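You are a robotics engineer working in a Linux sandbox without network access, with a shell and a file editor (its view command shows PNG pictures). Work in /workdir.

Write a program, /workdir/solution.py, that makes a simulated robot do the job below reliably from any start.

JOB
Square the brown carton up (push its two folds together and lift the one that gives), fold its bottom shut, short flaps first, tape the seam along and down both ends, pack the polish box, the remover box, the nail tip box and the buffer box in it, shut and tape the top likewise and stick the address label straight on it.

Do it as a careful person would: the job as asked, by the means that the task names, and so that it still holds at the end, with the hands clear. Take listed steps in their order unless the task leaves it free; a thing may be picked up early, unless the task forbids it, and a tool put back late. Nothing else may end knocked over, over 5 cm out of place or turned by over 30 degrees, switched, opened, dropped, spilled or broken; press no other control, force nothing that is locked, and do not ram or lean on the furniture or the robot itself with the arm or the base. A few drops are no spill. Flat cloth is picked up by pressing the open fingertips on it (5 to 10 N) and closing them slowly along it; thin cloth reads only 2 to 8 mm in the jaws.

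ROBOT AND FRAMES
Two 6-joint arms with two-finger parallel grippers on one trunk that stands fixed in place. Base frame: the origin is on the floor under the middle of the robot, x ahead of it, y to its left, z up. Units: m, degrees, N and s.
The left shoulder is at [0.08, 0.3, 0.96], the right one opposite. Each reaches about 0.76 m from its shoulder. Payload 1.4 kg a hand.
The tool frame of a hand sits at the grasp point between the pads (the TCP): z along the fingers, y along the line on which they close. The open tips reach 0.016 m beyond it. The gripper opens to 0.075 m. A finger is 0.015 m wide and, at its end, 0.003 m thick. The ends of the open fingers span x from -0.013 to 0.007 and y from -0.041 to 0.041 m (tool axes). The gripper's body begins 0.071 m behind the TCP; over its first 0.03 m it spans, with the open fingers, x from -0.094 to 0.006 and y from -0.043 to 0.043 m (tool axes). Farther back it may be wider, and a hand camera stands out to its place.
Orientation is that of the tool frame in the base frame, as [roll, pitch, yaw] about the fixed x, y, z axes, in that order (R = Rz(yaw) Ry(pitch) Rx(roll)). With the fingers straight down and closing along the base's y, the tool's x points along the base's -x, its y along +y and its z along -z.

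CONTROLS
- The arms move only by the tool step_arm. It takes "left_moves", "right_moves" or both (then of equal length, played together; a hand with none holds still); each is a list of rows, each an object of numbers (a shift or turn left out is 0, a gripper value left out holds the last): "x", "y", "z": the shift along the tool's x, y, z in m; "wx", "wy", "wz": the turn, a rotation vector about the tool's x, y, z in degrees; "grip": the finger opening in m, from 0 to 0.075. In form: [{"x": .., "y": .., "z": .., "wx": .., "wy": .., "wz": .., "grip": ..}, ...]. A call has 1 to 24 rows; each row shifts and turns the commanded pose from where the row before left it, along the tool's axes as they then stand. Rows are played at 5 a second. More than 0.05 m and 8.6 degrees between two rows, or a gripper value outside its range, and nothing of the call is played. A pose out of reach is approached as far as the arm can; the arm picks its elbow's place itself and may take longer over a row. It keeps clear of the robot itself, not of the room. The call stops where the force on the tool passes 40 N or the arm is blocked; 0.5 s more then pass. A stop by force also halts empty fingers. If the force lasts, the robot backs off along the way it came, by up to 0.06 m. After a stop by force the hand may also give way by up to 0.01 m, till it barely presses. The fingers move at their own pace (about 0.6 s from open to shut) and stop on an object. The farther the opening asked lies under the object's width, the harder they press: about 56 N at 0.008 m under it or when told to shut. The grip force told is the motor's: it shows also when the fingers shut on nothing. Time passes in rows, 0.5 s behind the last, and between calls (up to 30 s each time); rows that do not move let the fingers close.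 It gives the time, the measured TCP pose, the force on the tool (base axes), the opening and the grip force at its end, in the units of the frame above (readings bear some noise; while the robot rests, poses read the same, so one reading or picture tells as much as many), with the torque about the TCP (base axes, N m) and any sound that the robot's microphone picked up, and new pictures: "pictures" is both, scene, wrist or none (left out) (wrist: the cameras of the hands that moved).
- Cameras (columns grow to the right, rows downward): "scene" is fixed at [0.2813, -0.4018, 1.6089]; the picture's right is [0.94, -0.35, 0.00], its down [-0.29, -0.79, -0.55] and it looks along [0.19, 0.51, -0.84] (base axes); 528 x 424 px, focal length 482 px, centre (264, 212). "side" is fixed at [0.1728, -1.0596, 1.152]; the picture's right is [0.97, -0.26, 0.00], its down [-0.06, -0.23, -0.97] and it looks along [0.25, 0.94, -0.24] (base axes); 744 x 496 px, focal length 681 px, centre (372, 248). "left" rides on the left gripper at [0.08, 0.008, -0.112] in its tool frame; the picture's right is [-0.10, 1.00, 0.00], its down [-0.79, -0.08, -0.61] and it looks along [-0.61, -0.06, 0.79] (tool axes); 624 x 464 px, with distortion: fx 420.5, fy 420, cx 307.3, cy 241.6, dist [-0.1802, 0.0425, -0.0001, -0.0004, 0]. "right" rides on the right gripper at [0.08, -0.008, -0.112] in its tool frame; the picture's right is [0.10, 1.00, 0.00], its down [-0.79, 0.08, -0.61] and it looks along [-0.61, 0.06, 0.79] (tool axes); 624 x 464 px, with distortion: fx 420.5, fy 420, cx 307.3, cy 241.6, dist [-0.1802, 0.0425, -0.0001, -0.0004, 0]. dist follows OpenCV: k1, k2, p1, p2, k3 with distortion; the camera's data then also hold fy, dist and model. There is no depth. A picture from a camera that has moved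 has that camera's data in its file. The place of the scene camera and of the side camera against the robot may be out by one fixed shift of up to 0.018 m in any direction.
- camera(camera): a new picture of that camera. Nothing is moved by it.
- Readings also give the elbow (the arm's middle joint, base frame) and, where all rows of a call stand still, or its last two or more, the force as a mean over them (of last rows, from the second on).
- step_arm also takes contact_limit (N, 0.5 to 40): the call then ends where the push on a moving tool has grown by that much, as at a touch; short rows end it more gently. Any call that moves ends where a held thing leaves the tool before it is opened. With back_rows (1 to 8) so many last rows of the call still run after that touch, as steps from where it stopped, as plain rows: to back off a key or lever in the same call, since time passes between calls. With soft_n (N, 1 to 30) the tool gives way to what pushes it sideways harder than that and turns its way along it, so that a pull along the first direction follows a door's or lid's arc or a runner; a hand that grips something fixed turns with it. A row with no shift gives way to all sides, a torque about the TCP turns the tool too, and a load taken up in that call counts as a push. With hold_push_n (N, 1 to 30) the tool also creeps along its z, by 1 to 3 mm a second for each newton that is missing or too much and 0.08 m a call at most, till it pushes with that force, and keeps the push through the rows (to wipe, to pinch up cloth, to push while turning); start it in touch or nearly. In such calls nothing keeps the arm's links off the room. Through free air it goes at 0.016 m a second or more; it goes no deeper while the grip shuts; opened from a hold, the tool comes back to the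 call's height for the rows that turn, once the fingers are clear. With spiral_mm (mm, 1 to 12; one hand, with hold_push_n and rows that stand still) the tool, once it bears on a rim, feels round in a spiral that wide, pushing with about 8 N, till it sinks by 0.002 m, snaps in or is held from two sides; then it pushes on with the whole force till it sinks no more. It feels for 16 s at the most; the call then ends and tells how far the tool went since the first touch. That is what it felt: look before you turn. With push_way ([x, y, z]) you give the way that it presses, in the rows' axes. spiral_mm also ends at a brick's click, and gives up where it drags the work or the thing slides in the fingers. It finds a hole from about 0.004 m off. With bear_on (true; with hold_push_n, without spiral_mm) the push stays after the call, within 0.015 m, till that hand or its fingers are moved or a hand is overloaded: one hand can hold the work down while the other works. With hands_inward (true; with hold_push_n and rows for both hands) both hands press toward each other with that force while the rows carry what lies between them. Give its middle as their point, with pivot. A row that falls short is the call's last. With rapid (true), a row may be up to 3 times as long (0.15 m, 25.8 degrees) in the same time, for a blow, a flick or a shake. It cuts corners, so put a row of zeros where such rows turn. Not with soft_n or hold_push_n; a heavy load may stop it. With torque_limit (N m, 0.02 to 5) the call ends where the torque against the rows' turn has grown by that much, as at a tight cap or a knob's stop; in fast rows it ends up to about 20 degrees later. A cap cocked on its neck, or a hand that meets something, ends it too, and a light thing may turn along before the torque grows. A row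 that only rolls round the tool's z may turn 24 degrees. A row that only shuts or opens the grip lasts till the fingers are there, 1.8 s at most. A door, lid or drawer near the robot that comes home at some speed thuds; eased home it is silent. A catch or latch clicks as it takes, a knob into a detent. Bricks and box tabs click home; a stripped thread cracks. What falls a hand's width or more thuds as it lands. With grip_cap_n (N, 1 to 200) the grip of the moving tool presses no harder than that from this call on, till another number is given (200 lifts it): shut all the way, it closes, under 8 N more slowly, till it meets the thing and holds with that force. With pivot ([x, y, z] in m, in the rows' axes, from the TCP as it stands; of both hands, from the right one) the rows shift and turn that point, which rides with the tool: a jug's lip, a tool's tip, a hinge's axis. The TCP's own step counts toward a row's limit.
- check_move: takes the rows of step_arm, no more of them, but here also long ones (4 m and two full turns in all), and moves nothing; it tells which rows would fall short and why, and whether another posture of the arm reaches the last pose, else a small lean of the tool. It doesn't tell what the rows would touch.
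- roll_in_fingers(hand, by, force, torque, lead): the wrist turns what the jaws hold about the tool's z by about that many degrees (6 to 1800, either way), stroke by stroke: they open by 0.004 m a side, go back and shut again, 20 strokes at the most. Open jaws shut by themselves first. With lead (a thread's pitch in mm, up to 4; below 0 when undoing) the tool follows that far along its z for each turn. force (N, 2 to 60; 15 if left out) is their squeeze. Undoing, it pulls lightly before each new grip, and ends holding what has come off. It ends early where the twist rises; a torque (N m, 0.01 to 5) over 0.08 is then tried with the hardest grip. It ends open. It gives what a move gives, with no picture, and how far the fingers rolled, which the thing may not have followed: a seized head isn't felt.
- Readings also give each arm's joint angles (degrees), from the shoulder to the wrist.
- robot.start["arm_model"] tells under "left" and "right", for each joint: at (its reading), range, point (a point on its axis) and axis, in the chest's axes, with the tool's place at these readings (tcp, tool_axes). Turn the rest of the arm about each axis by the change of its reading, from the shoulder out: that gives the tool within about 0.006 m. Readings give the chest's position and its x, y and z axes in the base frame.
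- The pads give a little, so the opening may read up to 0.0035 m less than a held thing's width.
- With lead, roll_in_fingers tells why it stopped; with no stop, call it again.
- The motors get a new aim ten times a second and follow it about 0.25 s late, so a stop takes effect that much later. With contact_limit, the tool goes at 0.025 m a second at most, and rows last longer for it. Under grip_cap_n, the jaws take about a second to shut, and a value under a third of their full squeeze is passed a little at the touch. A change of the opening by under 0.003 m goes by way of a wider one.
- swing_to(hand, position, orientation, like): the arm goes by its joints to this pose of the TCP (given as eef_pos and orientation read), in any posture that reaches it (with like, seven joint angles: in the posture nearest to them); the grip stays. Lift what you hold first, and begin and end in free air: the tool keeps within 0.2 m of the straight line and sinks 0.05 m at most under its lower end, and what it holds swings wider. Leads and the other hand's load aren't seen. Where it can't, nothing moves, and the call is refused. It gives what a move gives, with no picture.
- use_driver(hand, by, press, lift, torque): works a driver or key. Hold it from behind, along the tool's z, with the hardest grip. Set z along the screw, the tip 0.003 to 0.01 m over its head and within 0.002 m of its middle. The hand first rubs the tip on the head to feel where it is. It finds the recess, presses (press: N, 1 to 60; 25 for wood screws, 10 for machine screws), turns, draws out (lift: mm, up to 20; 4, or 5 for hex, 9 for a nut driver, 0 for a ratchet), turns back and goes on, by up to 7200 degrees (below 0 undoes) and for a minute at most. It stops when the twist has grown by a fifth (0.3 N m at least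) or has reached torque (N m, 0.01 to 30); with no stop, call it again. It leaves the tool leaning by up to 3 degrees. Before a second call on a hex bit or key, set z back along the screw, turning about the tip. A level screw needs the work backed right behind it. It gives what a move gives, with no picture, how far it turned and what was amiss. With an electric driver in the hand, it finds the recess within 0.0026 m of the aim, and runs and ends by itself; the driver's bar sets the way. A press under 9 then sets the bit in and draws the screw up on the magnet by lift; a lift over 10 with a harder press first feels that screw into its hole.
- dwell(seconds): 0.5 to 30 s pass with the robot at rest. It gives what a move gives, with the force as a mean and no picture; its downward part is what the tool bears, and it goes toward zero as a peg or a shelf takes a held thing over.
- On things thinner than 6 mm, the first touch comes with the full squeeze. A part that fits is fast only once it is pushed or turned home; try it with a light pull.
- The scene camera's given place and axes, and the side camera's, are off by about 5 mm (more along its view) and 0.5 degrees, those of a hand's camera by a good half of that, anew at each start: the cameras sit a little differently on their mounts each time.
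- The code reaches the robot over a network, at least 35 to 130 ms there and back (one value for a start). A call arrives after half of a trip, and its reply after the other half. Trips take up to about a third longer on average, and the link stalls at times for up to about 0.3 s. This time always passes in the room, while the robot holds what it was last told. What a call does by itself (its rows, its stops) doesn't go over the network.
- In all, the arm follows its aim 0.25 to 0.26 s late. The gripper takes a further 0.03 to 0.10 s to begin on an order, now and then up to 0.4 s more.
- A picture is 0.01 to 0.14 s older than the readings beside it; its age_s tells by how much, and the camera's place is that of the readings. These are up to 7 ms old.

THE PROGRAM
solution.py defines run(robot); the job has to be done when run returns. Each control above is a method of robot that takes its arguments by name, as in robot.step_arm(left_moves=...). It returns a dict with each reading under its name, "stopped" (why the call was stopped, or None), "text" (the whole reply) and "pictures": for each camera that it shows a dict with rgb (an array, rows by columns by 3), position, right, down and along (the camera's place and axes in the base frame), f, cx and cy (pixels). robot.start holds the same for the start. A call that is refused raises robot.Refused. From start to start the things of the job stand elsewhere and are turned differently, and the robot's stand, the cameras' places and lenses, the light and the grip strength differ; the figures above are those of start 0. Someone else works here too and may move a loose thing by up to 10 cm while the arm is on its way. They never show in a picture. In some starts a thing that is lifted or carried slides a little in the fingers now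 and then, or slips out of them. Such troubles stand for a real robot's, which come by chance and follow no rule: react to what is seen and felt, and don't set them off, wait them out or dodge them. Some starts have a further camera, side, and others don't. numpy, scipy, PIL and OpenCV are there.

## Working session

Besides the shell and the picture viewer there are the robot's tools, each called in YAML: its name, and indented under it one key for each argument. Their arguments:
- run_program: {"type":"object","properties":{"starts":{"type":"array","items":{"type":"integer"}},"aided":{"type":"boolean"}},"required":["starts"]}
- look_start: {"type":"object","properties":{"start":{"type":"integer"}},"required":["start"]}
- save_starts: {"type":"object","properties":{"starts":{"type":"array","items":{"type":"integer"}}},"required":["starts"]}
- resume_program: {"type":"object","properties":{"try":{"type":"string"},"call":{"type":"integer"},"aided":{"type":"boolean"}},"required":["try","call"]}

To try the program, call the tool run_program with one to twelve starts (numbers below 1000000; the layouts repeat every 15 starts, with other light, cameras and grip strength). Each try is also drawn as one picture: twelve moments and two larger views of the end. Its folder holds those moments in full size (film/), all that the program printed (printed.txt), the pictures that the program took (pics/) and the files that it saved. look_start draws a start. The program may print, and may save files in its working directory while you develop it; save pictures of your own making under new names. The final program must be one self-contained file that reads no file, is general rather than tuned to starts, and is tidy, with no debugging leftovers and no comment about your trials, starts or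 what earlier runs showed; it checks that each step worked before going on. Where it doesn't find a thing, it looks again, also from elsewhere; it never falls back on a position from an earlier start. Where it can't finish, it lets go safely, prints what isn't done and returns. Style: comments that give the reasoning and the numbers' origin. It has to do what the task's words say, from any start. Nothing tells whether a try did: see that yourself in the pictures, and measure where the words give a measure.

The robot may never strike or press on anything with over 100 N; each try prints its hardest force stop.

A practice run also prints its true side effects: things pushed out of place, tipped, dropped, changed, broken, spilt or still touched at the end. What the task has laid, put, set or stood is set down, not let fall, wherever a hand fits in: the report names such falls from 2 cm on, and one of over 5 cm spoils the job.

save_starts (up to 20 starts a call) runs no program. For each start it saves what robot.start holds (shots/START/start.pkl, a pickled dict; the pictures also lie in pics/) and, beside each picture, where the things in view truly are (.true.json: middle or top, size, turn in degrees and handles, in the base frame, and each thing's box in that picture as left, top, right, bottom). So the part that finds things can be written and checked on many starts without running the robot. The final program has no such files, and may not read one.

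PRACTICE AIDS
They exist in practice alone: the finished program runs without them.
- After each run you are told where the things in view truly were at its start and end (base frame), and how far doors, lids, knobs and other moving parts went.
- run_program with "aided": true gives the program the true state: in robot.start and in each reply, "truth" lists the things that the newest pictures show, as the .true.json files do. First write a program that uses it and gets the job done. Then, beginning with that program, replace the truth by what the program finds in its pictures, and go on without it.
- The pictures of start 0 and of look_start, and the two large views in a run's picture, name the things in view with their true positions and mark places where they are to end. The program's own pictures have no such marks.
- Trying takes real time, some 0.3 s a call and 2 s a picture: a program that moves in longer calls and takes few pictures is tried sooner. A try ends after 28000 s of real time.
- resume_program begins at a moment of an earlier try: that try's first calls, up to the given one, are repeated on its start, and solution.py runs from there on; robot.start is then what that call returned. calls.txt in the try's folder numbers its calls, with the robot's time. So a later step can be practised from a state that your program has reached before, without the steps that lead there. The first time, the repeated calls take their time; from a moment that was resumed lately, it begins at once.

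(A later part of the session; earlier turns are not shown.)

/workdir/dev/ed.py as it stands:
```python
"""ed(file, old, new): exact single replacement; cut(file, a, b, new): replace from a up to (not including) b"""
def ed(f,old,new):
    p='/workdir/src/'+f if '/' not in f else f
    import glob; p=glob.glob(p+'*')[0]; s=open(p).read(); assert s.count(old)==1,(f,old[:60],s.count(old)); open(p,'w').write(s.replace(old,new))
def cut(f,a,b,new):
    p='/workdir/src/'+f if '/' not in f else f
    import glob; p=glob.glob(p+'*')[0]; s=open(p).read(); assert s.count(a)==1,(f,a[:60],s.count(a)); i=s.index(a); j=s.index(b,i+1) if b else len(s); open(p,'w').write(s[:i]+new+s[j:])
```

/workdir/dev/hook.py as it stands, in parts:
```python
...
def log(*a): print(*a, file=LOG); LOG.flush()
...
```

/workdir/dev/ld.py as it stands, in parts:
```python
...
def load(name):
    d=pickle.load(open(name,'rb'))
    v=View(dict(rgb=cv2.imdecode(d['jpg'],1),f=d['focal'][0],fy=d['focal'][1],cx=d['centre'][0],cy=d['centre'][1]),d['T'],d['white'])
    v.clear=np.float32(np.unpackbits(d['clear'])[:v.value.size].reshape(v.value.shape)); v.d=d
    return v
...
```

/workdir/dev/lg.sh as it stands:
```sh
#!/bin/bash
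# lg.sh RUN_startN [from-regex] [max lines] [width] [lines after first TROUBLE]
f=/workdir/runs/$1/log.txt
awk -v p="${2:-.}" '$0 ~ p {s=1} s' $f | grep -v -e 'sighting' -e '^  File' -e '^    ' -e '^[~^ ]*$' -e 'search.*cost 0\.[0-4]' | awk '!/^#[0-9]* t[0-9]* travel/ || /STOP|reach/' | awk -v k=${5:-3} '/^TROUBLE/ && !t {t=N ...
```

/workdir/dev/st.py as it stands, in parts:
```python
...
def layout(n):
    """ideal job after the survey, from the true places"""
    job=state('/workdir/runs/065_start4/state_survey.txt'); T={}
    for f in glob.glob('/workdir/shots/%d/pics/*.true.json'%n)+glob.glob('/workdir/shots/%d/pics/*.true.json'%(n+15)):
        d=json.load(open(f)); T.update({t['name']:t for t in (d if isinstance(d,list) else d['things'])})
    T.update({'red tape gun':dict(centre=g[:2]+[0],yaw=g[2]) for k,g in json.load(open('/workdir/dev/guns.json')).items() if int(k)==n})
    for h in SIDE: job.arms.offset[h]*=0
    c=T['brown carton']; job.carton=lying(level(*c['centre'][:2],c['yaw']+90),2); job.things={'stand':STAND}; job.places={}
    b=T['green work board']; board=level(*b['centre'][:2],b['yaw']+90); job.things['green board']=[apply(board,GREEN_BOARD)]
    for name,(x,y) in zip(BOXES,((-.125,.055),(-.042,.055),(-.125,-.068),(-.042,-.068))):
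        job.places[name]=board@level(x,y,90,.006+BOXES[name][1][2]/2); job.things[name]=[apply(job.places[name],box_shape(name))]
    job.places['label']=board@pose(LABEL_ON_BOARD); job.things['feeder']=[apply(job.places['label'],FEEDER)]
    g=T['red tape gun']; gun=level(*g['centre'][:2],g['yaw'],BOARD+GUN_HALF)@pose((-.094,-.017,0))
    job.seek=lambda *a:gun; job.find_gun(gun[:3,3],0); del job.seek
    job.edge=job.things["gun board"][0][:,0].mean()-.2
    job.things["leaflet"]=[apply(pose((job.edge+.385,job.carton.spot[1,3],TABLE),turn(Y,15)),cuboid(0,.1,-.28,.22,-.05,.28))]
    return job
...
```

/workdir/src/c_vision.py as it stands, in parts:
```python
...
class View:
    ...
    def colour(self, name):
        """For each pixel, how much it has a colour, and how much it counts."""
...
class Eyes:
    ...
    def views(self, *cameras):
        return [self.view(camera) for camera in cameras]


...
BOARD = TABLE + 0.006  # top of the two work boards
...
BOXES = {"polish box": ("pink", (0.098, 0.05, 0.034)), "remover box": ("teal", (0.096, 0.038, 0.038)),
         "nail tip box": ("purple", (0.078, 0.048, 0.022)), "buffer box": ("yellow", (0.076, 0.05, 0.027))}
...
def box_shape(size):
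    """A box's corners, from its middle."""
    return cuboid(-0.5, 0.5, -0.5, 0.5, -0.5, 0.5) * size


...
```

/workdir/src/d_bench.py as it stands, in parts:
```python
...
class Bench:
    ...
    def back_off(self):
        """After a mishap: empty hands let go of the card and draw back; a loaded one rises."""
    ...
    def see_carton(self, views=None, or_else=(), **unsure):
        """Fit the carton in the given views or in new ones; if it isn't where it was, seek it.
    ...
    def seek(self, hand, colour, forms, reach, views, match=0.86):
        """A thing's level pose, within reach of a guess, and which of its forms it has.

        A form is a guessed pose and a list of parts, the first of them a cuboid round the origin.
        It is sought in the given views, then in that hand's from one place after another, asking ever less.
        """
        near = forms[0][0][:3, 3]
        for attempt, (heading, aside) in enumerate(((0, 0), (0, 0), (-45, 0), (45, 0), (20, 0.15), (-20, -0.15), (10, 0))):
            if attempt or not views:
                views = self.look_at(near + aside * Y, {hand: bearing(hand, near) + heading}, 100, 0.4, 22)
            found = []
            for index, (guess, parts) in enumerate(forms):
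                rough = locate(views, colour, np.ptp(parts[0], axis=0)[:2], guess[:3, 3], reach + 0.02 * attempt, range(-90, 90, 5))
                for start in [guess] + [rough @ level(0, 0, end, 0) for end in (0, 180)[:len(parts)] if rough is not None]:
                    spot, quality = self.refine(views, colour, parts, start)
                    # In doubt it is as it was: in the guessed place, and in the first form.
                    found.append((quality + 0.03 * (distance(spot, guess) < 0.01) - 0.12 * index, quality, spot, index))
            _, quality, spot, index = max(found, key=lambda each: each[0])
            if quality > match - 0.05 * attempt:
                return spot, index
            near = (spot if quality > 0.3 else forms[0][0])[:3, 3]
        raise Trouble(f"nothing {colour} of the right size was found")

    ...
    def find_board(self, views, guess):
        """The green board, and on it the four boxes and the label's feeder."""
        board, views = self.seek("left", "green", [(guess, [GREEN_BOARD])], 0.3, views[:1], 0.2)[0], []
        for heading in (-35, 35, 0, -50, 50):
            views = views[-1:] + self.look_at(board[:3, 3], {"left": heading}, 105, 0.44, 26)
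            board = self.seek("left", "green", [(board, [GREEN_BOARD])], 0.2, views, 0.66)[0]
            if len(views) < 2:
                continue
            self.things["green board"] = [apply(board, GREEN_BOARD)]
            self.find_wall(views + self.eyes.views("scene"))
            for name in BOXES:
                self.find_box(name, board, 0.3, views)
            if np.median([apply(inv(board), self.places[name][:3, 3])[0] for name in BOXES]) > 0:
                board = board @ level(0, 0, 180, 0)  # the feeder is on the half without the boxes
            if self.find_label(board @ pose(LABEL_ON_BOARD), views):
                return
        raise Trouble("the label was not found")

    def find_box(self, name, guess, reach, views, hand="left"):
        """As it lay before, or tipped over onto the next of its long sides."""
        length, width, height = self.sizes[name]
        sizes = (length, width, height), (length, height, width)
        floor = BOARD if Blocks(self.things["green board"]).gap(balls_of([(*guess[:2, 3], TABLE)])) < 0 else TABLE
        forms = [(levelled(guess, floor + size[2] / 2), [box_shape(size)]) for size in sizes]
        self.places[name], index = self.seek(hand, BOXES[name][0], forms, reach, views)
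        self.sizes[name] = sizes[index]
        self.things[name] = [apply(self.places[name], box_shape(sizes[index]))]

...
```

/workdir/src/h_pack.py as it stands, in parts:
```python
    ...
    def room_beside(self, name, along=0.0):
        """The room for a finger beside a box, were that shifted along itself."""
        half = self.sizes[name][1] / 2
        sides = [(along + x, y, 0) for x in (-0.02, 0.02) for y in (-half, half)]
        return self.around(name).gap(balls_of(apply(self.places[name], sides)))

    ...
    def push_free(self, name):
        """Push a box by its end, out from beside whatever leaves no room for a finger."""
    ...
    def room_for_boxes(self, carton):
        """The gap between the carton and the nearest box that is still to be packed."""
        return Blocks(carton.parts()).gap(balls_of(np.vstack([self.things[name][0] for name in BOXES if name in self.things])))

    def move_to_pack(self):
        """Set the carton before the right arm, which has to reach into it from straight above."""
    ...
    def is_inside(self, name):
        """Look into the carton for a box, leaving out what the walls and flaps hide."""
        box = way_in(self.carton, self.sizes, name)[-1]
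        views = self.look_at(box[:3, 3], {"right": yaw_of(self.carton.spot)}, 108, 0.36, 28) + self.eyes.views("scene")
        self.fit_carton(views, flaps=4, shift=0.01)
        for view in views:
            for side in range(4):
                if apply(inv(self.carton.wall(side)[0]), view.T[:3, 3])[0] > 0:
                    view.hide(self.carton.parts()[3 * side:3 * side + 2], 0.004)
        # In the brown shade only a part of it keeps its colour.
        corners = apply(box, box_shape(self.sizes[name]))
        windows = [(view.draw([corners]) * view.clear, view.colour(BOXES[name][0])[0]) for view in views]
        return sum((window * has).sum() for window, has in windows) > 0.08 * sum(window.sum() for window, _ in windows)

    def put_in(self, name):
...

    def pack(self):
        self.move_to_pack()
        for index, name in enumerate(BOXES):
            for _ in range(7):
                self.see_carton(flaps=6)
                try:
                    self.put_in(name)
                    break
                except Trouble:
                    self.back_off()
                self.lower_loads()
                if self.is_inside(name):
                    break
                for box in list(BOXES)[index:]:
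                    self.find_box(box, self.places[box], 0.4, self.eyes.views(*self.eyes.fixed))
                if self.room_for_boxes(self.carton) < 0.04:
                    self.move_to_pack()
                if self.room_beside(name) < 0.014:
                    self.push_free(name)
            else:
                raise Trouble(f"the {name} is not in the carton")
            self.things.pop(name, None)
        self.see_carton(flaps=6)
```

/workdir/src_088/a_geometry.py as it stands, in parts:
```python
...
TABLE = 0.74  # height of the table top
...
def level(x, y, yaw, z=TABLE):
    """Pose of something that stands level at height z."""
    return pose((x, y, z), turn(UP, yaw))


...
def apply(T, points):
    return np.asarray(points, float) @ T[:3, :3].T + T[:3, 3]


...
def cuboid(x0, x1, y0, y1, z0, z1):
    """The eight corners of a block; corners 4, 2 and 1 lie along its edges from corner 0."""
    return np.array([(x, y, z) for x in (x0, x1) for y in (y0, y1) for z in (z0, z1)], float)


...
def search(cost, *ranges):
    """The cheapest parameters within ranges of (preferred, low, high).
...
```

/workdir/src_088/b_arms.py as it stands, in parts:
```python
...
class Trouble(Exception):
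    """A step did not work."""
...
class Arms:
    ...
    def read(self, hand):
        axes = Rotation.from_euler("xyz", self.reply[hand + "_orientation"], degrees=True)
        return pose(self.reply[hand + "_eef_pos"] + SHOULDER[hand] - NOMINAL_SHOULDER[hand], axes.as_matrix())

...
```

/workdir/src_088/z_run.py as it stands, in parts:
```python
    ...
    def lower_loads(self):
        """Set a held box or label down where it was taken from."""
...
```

```bash
cd /workdir && python3 - <<'EOF'
exec(open('dev/ed.py').read())
ed('h_','''        # In the brown shade only a part of it keeps its colour.
        corners = apply(box, box_shape(self.sizes[name]))
''','''        corners = apply(box, box_shape(self.sizes[name]))
        # In the brown shade only a part of it keeps its colour.
''')
EOF
sed -i 's/box_shape(name))\]/box_shape(BOXES[name][1]))]/' dev/st.py; cat dev/x20.py; cat dev/ld.py; cat dev/hook.py; tail -30 runs/088_start85/calls.txt | cut -c1-120
```

```text
"""replay seek's first look on saved views with the new code"""
exec(open('/workdir/dev/ld.py').read())
import collections
R=collections.defaultdict(list); import os; exec(os.environ.get("SET",""))
class Stop(Exception): pass
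class B(Bench):
    def __init__(s): s.q=[]
    def look_at(s,*a,**k): raise Stop
    def refine(s,*a):
        r=Bench.refine(*a); s.q.append(r); return r
col={v[0]:k for k,v in BOXES.items()}
for d in sorted(sum((glob.glob('/workdir/runs/%s_start*'%a) for a in sys.argv[1:]),[])):
    last={}
    for l in open(d+'/log.txt'):
        m=re.search(r'fit(\d+) (\w+):\d+<(\w+):\d+ (\w+) m(\S+) (\S+) (\S+) (\S+) .*true \(\[(\S+), (\S+), (\S+)\], (\S+)\)',l)
        if m and m.group(2)=='seek' and m.group(4) in col:
            ma,x,y,w,tx,ty,tz,tw=map(float,m.groups()[4:]); c=m.group(4); name=col[c]
            f=pickle.load(open(d+'/fit%03d.pkl'%int(m.group(1)),'rb')); vs=[load(d+'/'+v) for v in f['views']]
            z=(BOARD if abs(tz-BOARD-BOXES[name][1][2]/2)<abs(tz-TABLE-BOXES[name][1][2]/2) or tz>BOARD+BOXES[name][1][2]*.75 and abs(tz-BOARD-BOXES[name][1][2])<.003 else TABLE)+BOXES[name][1][2]/2
            guess=last.get(c,level(tx+.05,ty-.06,tw+50,z)); guess=levelled(guess,z)
            if distance(guess,level(tx,ty,0,z))>.12: guess=level(tx+.003,ty,tw+2,z)
            b=B()
            try: spot=b.seek('left',c,[box_shape(name)],guess,.16,vs); q=[r[1] for r in b.q if r[0] is spot][0]
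            except Stop: spot=None; q=max([r[1] for r in b.q],default=-1)
            last[c]=level(tx+.002,ty-.002,tw+1,z)
            R[c].append((ma,1000*np.hypot(x-tx,y-ty),q,np.nan if spot is None else 1000*np.hypot(*(spot[:2,3]-(tx,ty))),d[14:].replace('_start','/')+':'+m.group(1)))
for c,r in R.items():
    a=np.array([x[:4] for x in r]); print(c,len(r),'old m',np.percentile(a[:,0],(10,50)).round(2),'err',np.percentile(a[:,1],(50,90)).round(1),'new',np.percentile(a[:,2],(10,50)).round(2),np.nanpercentile(a[:,3],(50,90,100)).round(1),'again',np.isnan(a[:,3]).sum())
    print('   ',' '.join('%s(m%.2f %.0f -> m%.2f %.0f)'%(x[4],*x[:4]) for x in r if not x[3]<9))
"""offline: load src and saved views"""
import glob,pickle,sys
exec("".join(open(f).read() for f in sorted(glob.glob('/workdir/src/*.py'))))
np.set_printoptions(precision=3, suppress=True, linewidth=200)
def load(name):
    d=pickle.load(open(name,'rb'))
    v=View(dict(rgb=cv2.imdecode(d['jpg'],1),f=d['focal'][0],fy=d['focal'][1],cx=d['centre'][0],cy=d['centre'][1]),d['T'],d['white'])
    v.clear=np.float32(np.unpackbits(d['clear'])[:v.value.size].reshape(v.value.shape)); v.d=d
    return v
def show(views,colour,out='/workdir/v/a.png',parts=(),h=424):
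    ims=[]
    for v in views:
        im=v.rgb[...,::-1].copy(); im[v.clear<.5,0]=120
        if colour: cv2.drawContours(im,cv2.findContours(np.uint8(v.colour(colour)[0]>.5),1,1)[0],-1,(0,255,0),1)
        for part in parts: cv2.polylines(im,[cv2.convexHull(np.int32(v.pixels(part)*16))],True,(0,0,255),1,cv2.LINE_AA,4)
        ims.append(cv2.resize(im,(im.shape[1]*h//im.shape[0],h),interpolation=cv2.INTER_AREA))
    cv2.imwrite(out,np.hstack(ims))
import json,base64,zlib
from PIL import Image
def state(f):
    return pickle.loads(zlib.decompress(base64.b64decode(open(f).read().split('\n')[1])))[0]
def pic(run,n,d):
    """A picture of a clean run as a View, with the calibration of state d"""
    f=glob.glob('/workdir/runs/%s/pics/%03d_*.json'%(run,n))[0]; cam=f[:-5].split('_')[-1]; p=json.load(open(f)); p['rgb']=np.asarray(Image.open(f[:-4]+'png').convert('RGB'))
    T=pose(p['position'],Rotation.from_matrix(np.column_stack([p['right'],p['down'],p['along']])).as_matrix())
    w=white_in(np.asarray(Image.open(sorted(glob.glob('/workdir/runs/%s/pics/*_%s.png'%(run,cam)))[0]).convert('RGB')))
    if cam not in SIDE: return View(p,T,w)
    s=SIDE[cam]; M=pose((.08,.008*s,-.112),Rotation.from_matrix(np.column_stack([(-.1*s,1,0),(-.79,-.08*s,-.61),(-.61,-.06*s,.79)])).as_matrix())
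    SHOULDER.update(d['shoulder']); H=shifted(T@inv(M),SHOULDER[cam]-NOMINAL_SHOULDER[cam]); H=chain(cam,joints_for(cam,H)+d['arms']['offset'][cam])[0]
    v=View(p,H@M,w); v.hide(hand_parts(H,.075),.003); v.H=H
    return v

# ======================= development harness =======================
import pickle, base64, sys, time, traceback, zlib
np.set_printoptions(precision=3, suppress=True, linewidth=200)
LOG = open("log.txt", "w")
def log(*a): print(*a, file=LOG); LOG.flush()
def where():
    f = sys._getframe(1); out = []
    while f:
        if isinstance(f.f_locals.get("self"), Bench) and f.f_code.co_name[0] != "<" and not f.f_code.co_name.startswith("_"): out.append("%s:%d" % (f.f_code.co_name, f.f_lineno))
        f = f.f_back
    return "<".join(out[:2])
class Spy:
    def __init__(s, robot):
        s.robot, s.start, s.Refused, s.n, s.truth, s.t = robot, robot.start, robot.Refused, 0, {}, 0
        s.note(robot.start)
    def note(s, r):
        s.t = r.get("time", s.t)
        for t in r.get("truth") or []: s.truth[t["name"]] = dict(t, n=s.n)
    def carton(s):
        model = {"left wall": (0, .107, 0), "right wall": (0, -.107, 0), "back wall": (0, 0, .077), "": (0, 0, -.077)}
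        piv = {"%s %s flap" % (a, e): (k * x, y, z) for e, k in (("top", 1), ("bottom", -1)) for a, x, y, z in (("left", .0445, .107, 0), ("right", .0445, -.107, 0), ("front", .048, 0, -.077), ("back", .048, 0, .077))}
        A, B, txt = [], [], []
        fresh = {n[13:]: t for n, t in s.truth.items() if n.startswith("brown carton") and t["n"] >= s.moved}
        w = [t["now"] if "back" not in n else 180 - t["now"] for n, t in fresh.items() if n.endswith("wall")]
        if w: s.w = w[0]
        for n, t in sorted(fresh.items(), key=lambda kv: kv[0].split()[::-1]):
            if n in model: A.append(model[n]); B.append(t["centre"])
            if n in piv: A.append(piv[n]); B.append(t["pivot"]); txt.append("%s%s%.0f" % (n[0], n.split()[1][0].upper(), t["now"]))
        if len(A) < 3: return None, " ".join(txt)
        A, B = np.array(A), np.array(B); A = np.column_stack([A[:, 0], A[:, 1] - A[:, 2] * cos(s.w) * .974, A[:, 2] * sin(s.w)])
        import warnings; warnings.simplefilter("ignore")
        R = Rotation.align_vectors(B - B.mean(0), A - A.mean(0))[0].as_matrix(); K = pose(B.mean(0) - R @ A.mean(0), R)
        return K, "C%s y%.0f p%.0f r%.0f w%.0f %s" % (K[:3, 3], atan(-K[0, 1], K[1, 1]), atan(-K[2, 0], K[2, 2]), math.degrees(math.asin(K[2, 1])), s.w, " ".join(txt))
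    moved, w = 0, 2
    def gun(s, job, stance):
        rim = job.carton.rim; G = job.arms.at("right") @ inv(job.hold); want = apply(inv(rim) @ stance["right"] @ inv(job.hold), ROLLER); g = s.truth.get("red tape gun")
        if not g: return log("   roller off", np.int32(1000 * (apply(inv(rim) @ G, ROLLER) - want)))
        h = vec(*g["handles"][0])
        a, b, K = apply(inv(G), h), apply(inv(G), g["centre"]) - (.094, .017, 0), s.carton()[0]
        log("   roller off", np.int32(1000 * (apply(inv(rim) @ G, ROLLER) - want)), "true", None if K is None else np.int32(1000 * (apply(inv(rim) @ G, ROLLER + a + 2.5 * (b - a) * (0, 1, 1)) - want - apply(inv(job.carton.frame), K[:3, 3]))), "" if g["n"] == s.n else "stale")
    def step_arm(s, **k):
        r = s.robot.step_arm(**k); s.n += 1; s.moved = s.n; s.note(r); a = s.job.arms; a.reply = r; txt = ""
        for h in SIDE:
            if h + "_moves" in k: txt += " %s%s e%s F%s w%.0f" % (h[0].upper(), a.tip(h, pose()), np.int32(np.round((a.read(h) - a.aim[h])[:3, 3] * 1000)), np.int32(np.round(r[h + "_ft_force"])), r[h + "_gripper_width"] * 1000)
        g = s.truth.get("red tape gun")
        if re.search("take_gun|put_gun|measure_hold", where()) and g and g["n"] == s.n and .015 < r["right_gripper_width"] < .03:
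            T = inv(a.at("right") @ pose(TIP)); h = apply(T, g["handles"][0]); d = unit((apply(T, g["centre"]) - h) * (1, 0, 1))
            txt += " G(%.0f %.0f %.0f a%.0f)" % (-1000 * h @ d, -1000 * h[1], -1000 * h @ np.cross(d, Y), -atan(d[0], d[2]))
        c = s.carton()[1]; same = c == getattr(s, "last", ""); s.last = c
        log(re.sub(r"\[ +", "[", re.sub(r"\b0\.", ".", re.sub(" +", " ", "#%d t%.0f %s%s %s %s %s" % (s.n, s.t, where(), txt, "" if same else "| " + c, "STOP " + r["stopped"][:90] if r["stopped"] else "", " ".join(l[:130] for l in r["text"].split("\n") if re.search("out of reach|sound|heard|thud|click", l[:60])))))))
        for name, cam in SNAP:
            if name in where() and cam in s.job.eyes.mount: s.camera(camera=cam)
        return r
    def camera(s, **k):
        r = s.robot.camera(**k); s.n += 1; s.note(r); return r
    def __getattr__(s, name):
        def call(**k):
            r = getattr(s.robot, name)(**k); s.n += 1; s.note(r); return r
        return call
_fit, _search, _view = Fit.__init__, search, Eyes.view
def _fit2(self, views, colour, model, guess, spread):
    t0 = time.process_time(); _fit(self, views, colour, model, guess, spread); SPY.fits = SPY.__dict__.get("fits", 0) + 1
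    name = {"red": "red tape gun", "white": "address label", **{c: n for n, (c, _) in BOXES.items()}}.get(colour); t = SPY.truth.get(name, {})
    log("   fit%d %s %s m%.2f %s %.1fs true %s" % (SPY.fits, where(), colour, self.match, " ".join(("%.3f" if abs(sp) < .2 else "%.1f") % v for v, sp in zip(self.values, spread) if sp), time.process_time() - t0,
        SPY.carton()[1] if colour == "card" else (t.get("handles", [t.get("centre")])[0], t.get("yaw"))))
    ims = []
    for v in views:
        im = v.rgb[..., ::-1].copy(); im[v.clear < .5, 0] = 120
        cv2.drawContours(im, cv2.findContours(np.uint8(v.colour(colour)[0] > .5), 1, 1)[0], -1, (0, 255, 0), 1)
        for part in model(self.values): cv2.polylines(im, [cv2.convexHull(np.int32(v.pixels(part) * 16))], True, (0, 0, 255), 1, cv2.LINE_AA, 4)
        ims.append(cv2.resize(im, (im.shape[1] * 424 // im.shape[0], 424), interpolation=cv2.INTER_AREA))
    cv2.imwrite("fit%03d.jpg" % SPY.fits, np.hstack(ims))
    pickle.dump(dict(views=[v.name for v in views], colour=colour, guess=guess, spread=spread, values=self.values), open("fit%03d.pkl" % SPY.fits, "wb"))
def _view2(self, camera):
    v = _view(self, camera); v.name = "view%03d_%s.pkl" % (SPY.n, camera)
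    pickle.dump(dict(jpg=cv2.imencode(".png", v.rgb)[1], T=v.T, focal=v.focal, centre=v.centre, clear=np.packbits(v.clear > .5), white=self.white[camera], truth=SPY.truth, K=SPY.carton()[0], at={h: self.arms.at(h) for h in SIDE}), open(v.name, "wb"))
    return v
def search(cost, *ranges):
    t0 = time.process_time(); p = _search(cost, *ranges); c = cost(*p)
    if c > .3 or "look_at" not in where(): log("   search %s %s cost %.2f%s %.1fs" % (where(), " ".join("%.3g" % v for v in p), c, " !!" * int(c > 1.5), time.process_time() - t0))
    return p
Fit.__init__, Eyes.view = _fit2, _view2
Trouble.__init__ = lambda s, why: log("TROUBLE", where(), why[:100])
def run(robot):
    global SPY
    SPY = Spy(robot)
    if STATE:
        job, SPY.n, SPY.truth, SPY.w = pickle.loads(zlib.decompress(base64.b64decode(STATE))); d = job; job = Job.__new__(Job); job.__dict__.update(d)
        for k, cls in (("arms", Arms), ("eyes", Eyes)): o = cls.__new__(cls); o.__dict__.update(d[k]); o.robot = SPY; setattr(job, k, o)
        fresh = Job(SPY if "pictures" in robot.start and robot.start["pictures"] else SPY)
        for a, b in ((job, fresh), (job.arms, fresh.arms)): a.__dict__ = {**b.__dict__, **a.__dict__}
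        SHOULDER.update(d.get('shoulder', {}))
        job.eyes.arms = job.arms; job.carton = Carton(*d["carton"][0], lying=d["carton"][1])
    else: job = Job(SPY)
    SPY.job = job
    try:
        for step in STEPS:
            log("== %s (call %d)" % (step, SPY.n)); exec(step if "(" in step else "job.%s()" % step, globals() | dict(job=job))
            d = dict(job.__dict__, shoulder=dict(SHOULDER), carton=job.carton and (job.carton.values, job.carton.lying))
            for k in ("arms", "eyes"): d[k] = {a: b for a, b in d[k].__dict__.items() if a not in ("robot", "arms")}
            d["arms"]["reply"] = {k: v for k, v in job.arms.reply.items() if k not in ("pictures", "truth", "text")}
            open("state_%s.txt" % re.sub(r"\W", "", step), "w").write("%d\n%s" % (SPY.n, base64.b64encode(zlib.compress(pickle.dumps((d, SPY.n, SPY.truth, SPY.w)))).decode()))
    except Exception as e:
        log(traceback.format_exc()[-700:]); print("FAILED", step, repr(e)[:100])
    print(SPY.carton()[1])
380 778.5 s step_arm
381 780.7 s step_arm
382 782.0 s step_arm
383 783.5 s step_arm
384 788.4 s step_arm
385 792.5 s step_arm
386 792.6 s camera
387 794.1 s step_arm
388 796.3 s step_arm
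389 801.5 s step_arm
390 803.1 s step_arm
391 804.7 s step_arm
392 807.0 s step_arm
393 811.4 s step_arm
394 811.5 s camera
395 811.6 s camera
396 812.0 s camera
397 812.1 s camera
398 815.7 s step_arm
399 815.7 s camera
400 819.3 s step_arm
401 819.3 s camera
402 824.4 s step_arm
403 824.4 s camera
404 827.7 s step_arm
405 827.8 s camera
406 831.6 s step_arm
407 831.7 s camera
408 835.4 s step_arm
409 835.5 s camera
```

```bash
cd /workdir && cat > dev/x31.py <<'EOF'
"""replay find_box's first look on saved views with the new code"""
exec(open('/workdir/dev/ld.py').read())
import collections
R=collections.defaultdict(list)
class Stop(Exception): pass
class B(Bench):
    def __init__(s): s.q=[]; s.places={}; s.sizes={n:z for n,(_,z) in BOXES.items()}
    def look_at(s,*a,**k): raise Stop
    def refine(s,*a):
        r=Bench.refine(*a); s.q.append((*r,np.ptp(a[2][0],axis=0)[2])); return r
col={v[0]:k for k,v in BOXES.items()}
for d in sorted(sum((glob.glob('/workdir/runs/%s*'%a) for a in sys.argv[1:]),[])):
    last={}; done=set()
    for l in open(d+'/log.txt'):
        m=re.search(r'fit(\d+) (\w+):\d+<(\w+):\d+ (\w+) m(\S+) (\S+) (\S+) (\S+) .*true \(\[(\S+), (\S+), (\S+)\], (\S+)\)',l)
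        if m and m.group(2)=='seek' and m.group(4) in col:
            ma,x,y,w,tx,ty,tz,tw=map(float,m.groups()[4:]); c=m.group(4); name=col[c]; h=BOXES[name][1][2]
            f=pickle.load(open(d+'/fit%03d.pkl'%int(m.group(1)),'rb'))
            if (c,*f['views']) in done: continue
            done.add((c,*f['views'])); vs=[load(d+'/'+v) for v in f['views']]
            b=B(); onb=abs(tz-BOARD-h/2)<.002
            b.things={'green board':[cuboid(-5,5,-5,5,TABLE-.01,BOARD)+(0 if onb else 50)]}
            guess=last.get(c,level(tx+.05,ty-.06,tw+50))
            try: b.find_box(name,guess,.2,vs); e=1000*np.hypot(*(b.places[name][:2,3]-(tx,ty)))
            except Stop: e=np.nan
            last[c]=level(tx+.002,ty-.002,tw+1)
            R[c].append((max(r[1] for r in b.q if abs(r[2]-h)<1e-6),max([r[1] for r in b.q if abs(r[2]-h)>1e-6],default=0),e,b.sizes[name][2]!=h,d[14:].replace('_start','/')+':'+m.group(1)))
for c,r in R.items():
    a=np.array([x[:4] for x in r],float); print(c,len(r),'flat m',np.percentile(a[:,0],(10,50)).round(2),'side',np.percentile(a[:,1],(50,90,100)).round(2),'err',np.nanpercentile(a[:,2],(50,90,100)).round(1),'again',np.isnan(a[:,2]).sum())
    print('   ',' '.join('%s(flat%.2f side%.2f e%.0f %d)'%(x[4],*x[:4]) for x in r if x[3] or x[1]>x[0] or x[2]>9))
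EOF
time python3 dev/x31.py 088_start 087_start7
```

```text
pink 65 flat m [0.   0.99] side [0.48 0.8  0.98] err [ 2.7  4.9 11. ] again 24
    087/71:35(flat0.94 side0.74 e11 0) 088/80:38(flat0.78 side0.80 enan 0) 088/80:40(flat0.33 side0.49 enan 0) 088/80:95(flat0.76 side0.79 enan 0) 088/80:97(flat0.43 side0.65 enan 0) 088/81:83(flat0.26 side0.48 enan 0) 088/86:35(flat0.91 side0.73 e10 0)
teal 54 flat m [0. 1.] side [0. 0. 0.] err [ 2.8  5.6 17.8] again 17
    087/71:86(flat-0.03 side0.00 enan 0) 088/81:87(flat0.95 side0.00 e18 0)
purple 58 flat m [0.   0.99] side [0.47 0.67 0.76] err [2.2 6.6 9.3] again 14
    088/81:40(flat0.89 side0.36 e9 0)
yellow 69 flat m [0.   0.91] side [0.5  0.77 1.  ] err [2.6 4.7 7.2] again 25
    088/80:51(flat0.51 side0.53 enan 0) 088/83:101(flat0.18 side0.28 enan 0) 088/85:119(flat0.24 side0.26 enan 0) 088/85:120(flat0.11 side1.00 e3 1) 088/85:122(flat0.47 side1.00 e3 1) 088/85:124(flat0.47 side1.00 e2 1) 088/85:126(flat0.52 side0.97 e2 1) 088/85:128(flat0.12 side0.66 enan 0) 088/85:129(flat0.09 side1.00 e3 1)
real	1m33.661s
user	1m33.794s
sys	0m1.014s
```

```bash
cd /workdir && python3 - <<'EOF'
exec(open('dev/ed.py').read())
ed('d_','''        """As it lay before, or tipped over onto the next of its long sides."""
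        length, width, height = self.sizes[name]
''','''        """Lying flat, or tipped onto its side."""
        colour, (length, width, height) = BOXES[name]
''')
ed('d_','self.seek(hand, BOXES[name][0], forms','self.seek(hand, colour, forms')
ed('d_','# In doubt it is as it was: in the guessed place, and in the first form.','# In doubt it is in the guessed place, and has the first form.')
cut('h_','    def pack(self):',None,'''    def pack_box(self, name, *later):
        """After a mishap, this box and the later ones are sought anew."""
        for _ in range(7):
            self.see_carton(flaps=6)
            try:
                return self.put_in(name)
            except Trouble:
                self.back_off()
            self.lower_loads()
            if self.is_inside(name):
                return
            for box in (name, *later):
                self.find_box(box, self.places[box], 0.4, self.eyes.views(*self.eyes.fixed))
            if self.room_for_boxes(self.carton) < 0.04:
                self.move_to_pack()
            if self.room_beside(name) < 0.014:
                self.push_free(name)
        raise Trouble(f"the {name} is not in the carton")

    def pack(self):
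        self.move_to_pack()
        names = list(BOXES)
        while names:
            self.pack_box(*names)
            self.things.pop(names.pop(0), None)
        self.see_carton(flaps=6)
''')
EOF
tail -c 300 src/h_pack.py; head -c 200 src/i_label.py
python3 dev/build.py "setattr(job.arms,'reply',SPY.start);job.arms.aim.update({h:job.arms.read(h) for h in SIDE});setattr(job,'carton',job.carton.at(level(0.402,-0.195,-0.5)));[job.things.pop(n) for n in list(BOXES)[:3]];job.places.update({'buffer box':level(0.404,0.006,-10,0.7535)});job.things.update({'buffer box':[apply(job.places['buffer box'],box_shape(BOXES['buffer box'][1]))]});job.pack_box('buffer box');job.things.pop('buffer box',None);job.see_carton(flaps=6);job.shut_flaps( )" runs/088_start85/state_stand_upright.txt
```

```text
        self.push_free(name)
        raise Trouble(f"the {name} is not in the carton")

    def pack(self):
        self.move_to_pack()
        names = list(BOXES)
        while names:
            self.pack_box(*names)
            self.things.pop(names.pop(0), None)
        self.see_carton(flaps=6)

    # ----- labelling

    def plan_taking(self):
        """The hand, heading, roll and dip with which the label is best taken."""
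        blocks, feeder = self.blocks("feeder"), Blocks(self.things[resume at call 266
```

resume_program:
  try: "088_start85"
  call: 392
  aided: true

```text
start 85: the program ran to its end; ended at 989 s after 82 calls; force stops 0; side effects: order back top is still touched; order front top is still touched; picture: runs/089_start85/film.png
truly, at the start (base frame, m): brown carton middle [0.526, 0.018, 0.742], turned -107.0 degrees; polish box middle [0.396, 0.402, 0.763], turned -91.0 degrees; brown carton inside top [0.485, 0.03, 0.818], turned -107.0 degrees; remover box middle [0.479, 0.4, 0.765], turned -91.0 degrees; nail tip box middle [0.394, 0.279, 0.757], turned -91.0 degrees; buffer box middle [0.477, 0.277, 0.759], turned -91.0 degrees; address label middle [0.588, 0.324, 0.821], turned -91.0 degrees; brown carton back bottom flap middle [0.398, -0.099, 0.751], turned to 0.0 degrees (shut 90.0, open 0.0); brown carton right bottom flap middle [0.393, -0.129, 0.744], turned to -0.0 degrees (shut 90.0, open 0.0); brown carton front bottom flap middle [0.443, 0.044, 0.742], turned to 0.0 degrees (shut 90.0, open 0.0); brown carton left bottom flap middle [0.456, 0.071, 0.748], turned to 0.0 degrees (shut 90.0, open 0.0); brown carton back wall middle [0.481, -0.125, 0.751], turned to 178.0 degrees (shut 90.0, open 0.0); brown carton right wall middle [0.472, -0.154, 0.744], turned to 2.0 degrees (shut 90.0, open 0.0); brown carton left wall middle [0.535, 0.047, 0.748], turned to 2.0 degrees (shut 90.0, open 0.0); green work board middle [0.52, 0.345, 0.743], turned -91.0 degrees; brown carton back top flap middle [0.563, -0.151, 0.751], turned to 0.0 degrees (shut 90.0, open 0.0)
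truly, at the end (base frame, m): brown carton middle [0.494, -0.012, 0.79], turned -100.0 degrees; polish box middle [0.407, 0.04, 0.764], turned 169.0 degrees; brown carton inside top [0.419, 0.002, 0.748], turned -100.0 degrees; remover box middle [0.394, -0.033, 0.766], turned 169.0 degrees; nail tip box middle [0.399, -0.033, 0.796], turned 170.0 degrees; buffer box middle [0.412, 0.039, 0.806], turned -11.0 degrees; address label middle [0.588, 0.324, 0.821], turned -91.0 degrees; brown carton left top flap middle [0.431, 0.069, 0.834], turned to 89.9 degrees (shut 90.0, open 0.0); brown carton right top flap middle [0.406, -0.066, 0.834], turned to 89.9 degrees (shut 90.0, open 0.0); brown carton back top flap middle [0.38, 0.008, 0.838], turned to 90.2 degrees (shut 90.0, open 0.0); brown carton front top flap middle [0.457, -0.005, 0.839], turned to 89.2 degrees (shut 90.0, open 0.0); brown carton left wall middle [0.438, 0.106, 0.79], turned to 89.5 degrees (shut 90.0, open 0.0); brown carton left bottom flap middle [0.431, 0.069, 0.745], turned to 89.7 degrees (shut 90.0, open 0.0); brown carton back wall middle [0.343, 0.015, 0.79], turned to 90.5 degrees (shut 90.0, open 0.0); brown carton right wall middle [0.399, -0.104, 0.79], turned to 89.5 degrees (shut 90.0, open 0.0); brown carton back bottom flap middle [0.38, 0.008, 0.742], turned to 90.0 degrees (shut 90.0, open 0.0)
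truly, parts that move: brown carton back bottom flap turns from 90 (shut) to 0 (open) degrees: 0 at the start, -1 to 90.3 on the way, 90 at the end; brown carton right bottom flap turns from 90 (shut) to 0 (open) degrees: -0 at the start, -5.1 to 99.2 on the way, 89.7 at the end; brown carton front bottom flap turns from 90 (shut) to 0 (open) degrees: 0 at the start, 0 to 90.3 on the way, 89.9 at the end; brown carton left bottom flap turns from 90 (shut) to 0 (open) degrees: 0 at the start, -2.7 to 96.7 on the way, 89.7 at the end; brown carton back wall turns from 90 (shut) to 0 (open) degrees: 178 at the start, 45 to 178 on the way, 90.5 at the end; brown carton right wall turns from 90 (shut) to 0 (open) degrees: 2 at the start, 2 to 135 on the way, 89.5 at the end; brown carton left wall turns from 90 (shut) to 0 (open) degrees: 2 at the start, 2 to 135 on the way, 89.5 at the end; brown carton back top flap turns from 90 (shut) to 0 (open) degrees: 0 at the start, -1 to 90.3 on the way, 90.2 at the end
C[0.419 0.001 0.79 ] y-11 p-90 r0 w90 bB90 lB90 bT90 fT89 lT90 rT90
```

```bash
cd /workdir; dev/lg.sh 089_start85 'pack_box' 45 170 100
```

```text
== job.pack_box('buffer box') (call 266)
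#267 follow:870 L[.308 -.03 .99 ] w75 R[.308 -.355 .99 ] w75 | C[.399 -.195 .79 ] y-1 p-90 w90 lB90 rB90 
#268 follow:870 L[.308 -.03 .99 ] w75 R[.308 -.355 .99 ] w75 
 fit1 fit_carton:967 card m0.92 .402 -.195 -.5 -.3 2.2 1.0 -1.6 true C[ .399 -.195 .79 ] y-1 p-90 w90 lB90 rB90
#272 follow:870 R[.352 -.349 1.11 ] w75 | C[.399 -.195 .79 ] y-1 p-90 w90 bB90 fB90 lB90 
 search plan:2082 170 95 -3.74 cost 22.82 !!
#273 follow:870 L[.393 .008 .82 ] w75 
 fit2 seek:1103 yellow m0.20 .367 -.028 -3.4 true ([.34, -.016, .765], -53.0)
 fit3 seek:1103 yellow m0.37 .355 -.031 -35.0 true ([.34, -.016, .765], -53.0)
 fit4 seek:1103 yellow m0.00 .462 -.011 -12.7 true ([.34, -.016, .765], -53.0)
 fit5 seek:1103 yellow m1.00 .341 -.017 -51.3 true ([.34, -.016, .765], -53.0)
#275 follow:870 L[.277 .056 .989] w75 | C[.399 -.195 .79 ] y-1 p-90 w90 bB90 lB90 
 fit6 seek:1103 yellow m0.01 .389 -.021 -23.3 true ([.34, -.016, .765], -53.0)
 fit7 seek:1103 yellow m0.00 .505 -.026 -14.1 true ([.34, -.016, .765], -53.0)
 fit8 seek:1103 yellow m1.00 .341 -.017 -52.8 true ([.34, -.016, .765], -53.0)
 search plan:2082 127 76 20 cost 49.99 !!
#277 follow:870 L[.33 -.006 .84 ] w75 | C[.399 -.195 .79 ] y-1 p-90 w90 bB90 fB90 lB90 
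 fit9 seek:1103 yellow m0.07 .358 -.040 -48.4 true ([.34, -.016, .765], -53.0)
 fit10 seek:1103 yellow m0.06 .358 -.040 -48.4 true ([.34, -.016, .765], -53.0)
 fit11 seek:1103 yellow m1.00 .343 -.018 -52.3 true ([.34, -.016, .765], -53.0)
 fit12 seek:1103 yellow m1.00 .343 -.018 -52.3 true ([.34, -.016, .765], -53.0)
#279 follow:870 L[.33 -.006 .84 ] w75 
#280 pick:2090 L[.342 -.019 .775] w67 
 fit13 pick:2092 yellow m1.00 .341 -.016 -52.5 true ([.34, -.016, .765], -53.0)
#282 pick:2093 L[.342 -.019 .774] w26 
#283 pick:2101 L[.343 -.019 .824] w26 
#284 follow:870 L[.4 .001 .825] w26 
#285 set_down:2108 L[.4 .002 .775] w26 
#286 set_down:2113 L[.4 .001 .775] w41 
#287 set_down:2114 L[.4 .003 .824] w41 
#288 follow:870 L[.366 .349 1.106] w41 | C[.399 -.195 .79 ] y-1 p-90 w90 rB90 
 search plan:2082 171 95 0 cost 6.35 !!
#289 follow:870 R[.379 .005 .848] w75 | C[.399 -.195 .79 ] y-1 p-90 w90 B90 
 fit14 seek:1103 yellow m0.09 .406 .002 -15.7 true ([.397, .002, .765], -10.0)
 fit15 seek:1103 yellow m0.13 .405 .002 -19.5 true ([.397, .002, .765], -10.0)
 fit16 seek:1103 yellow m1.00 .397 .002 -9.8 true ([.397, .002, .765], -10.0)
 fit17 seek:1103 yellow m1.00 .397 .002 -9.8 true ([.397, .002, .765], -10.0)
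#291 follow:870 R[.379 .005 .848] w75 
#292 pick:2090 R[.376 .005 .778] w75 
 fit18 pick:2092 yellow m1.00 .396 .004 -9.5 true ([.397, .002, .765], -10.0)
#294 pick:2093 R[.376 .006 .776] w26 
#295 pick:2101 R[.375 .006 .825] w26 
#296 follow:870 R[.379 -.156 .966] w26 | C[.399 -.195 .79 ] y-1 p-90 w90 bB90 lB90 
 fit19 fit_carton:967 card m0.77 .403 -.199 .5 true C[ .399 -.195 .79 ] y-1 p-90 w90 bB90 lB90
#298 follow:870 R[.379 -.156 .966] w26 
```

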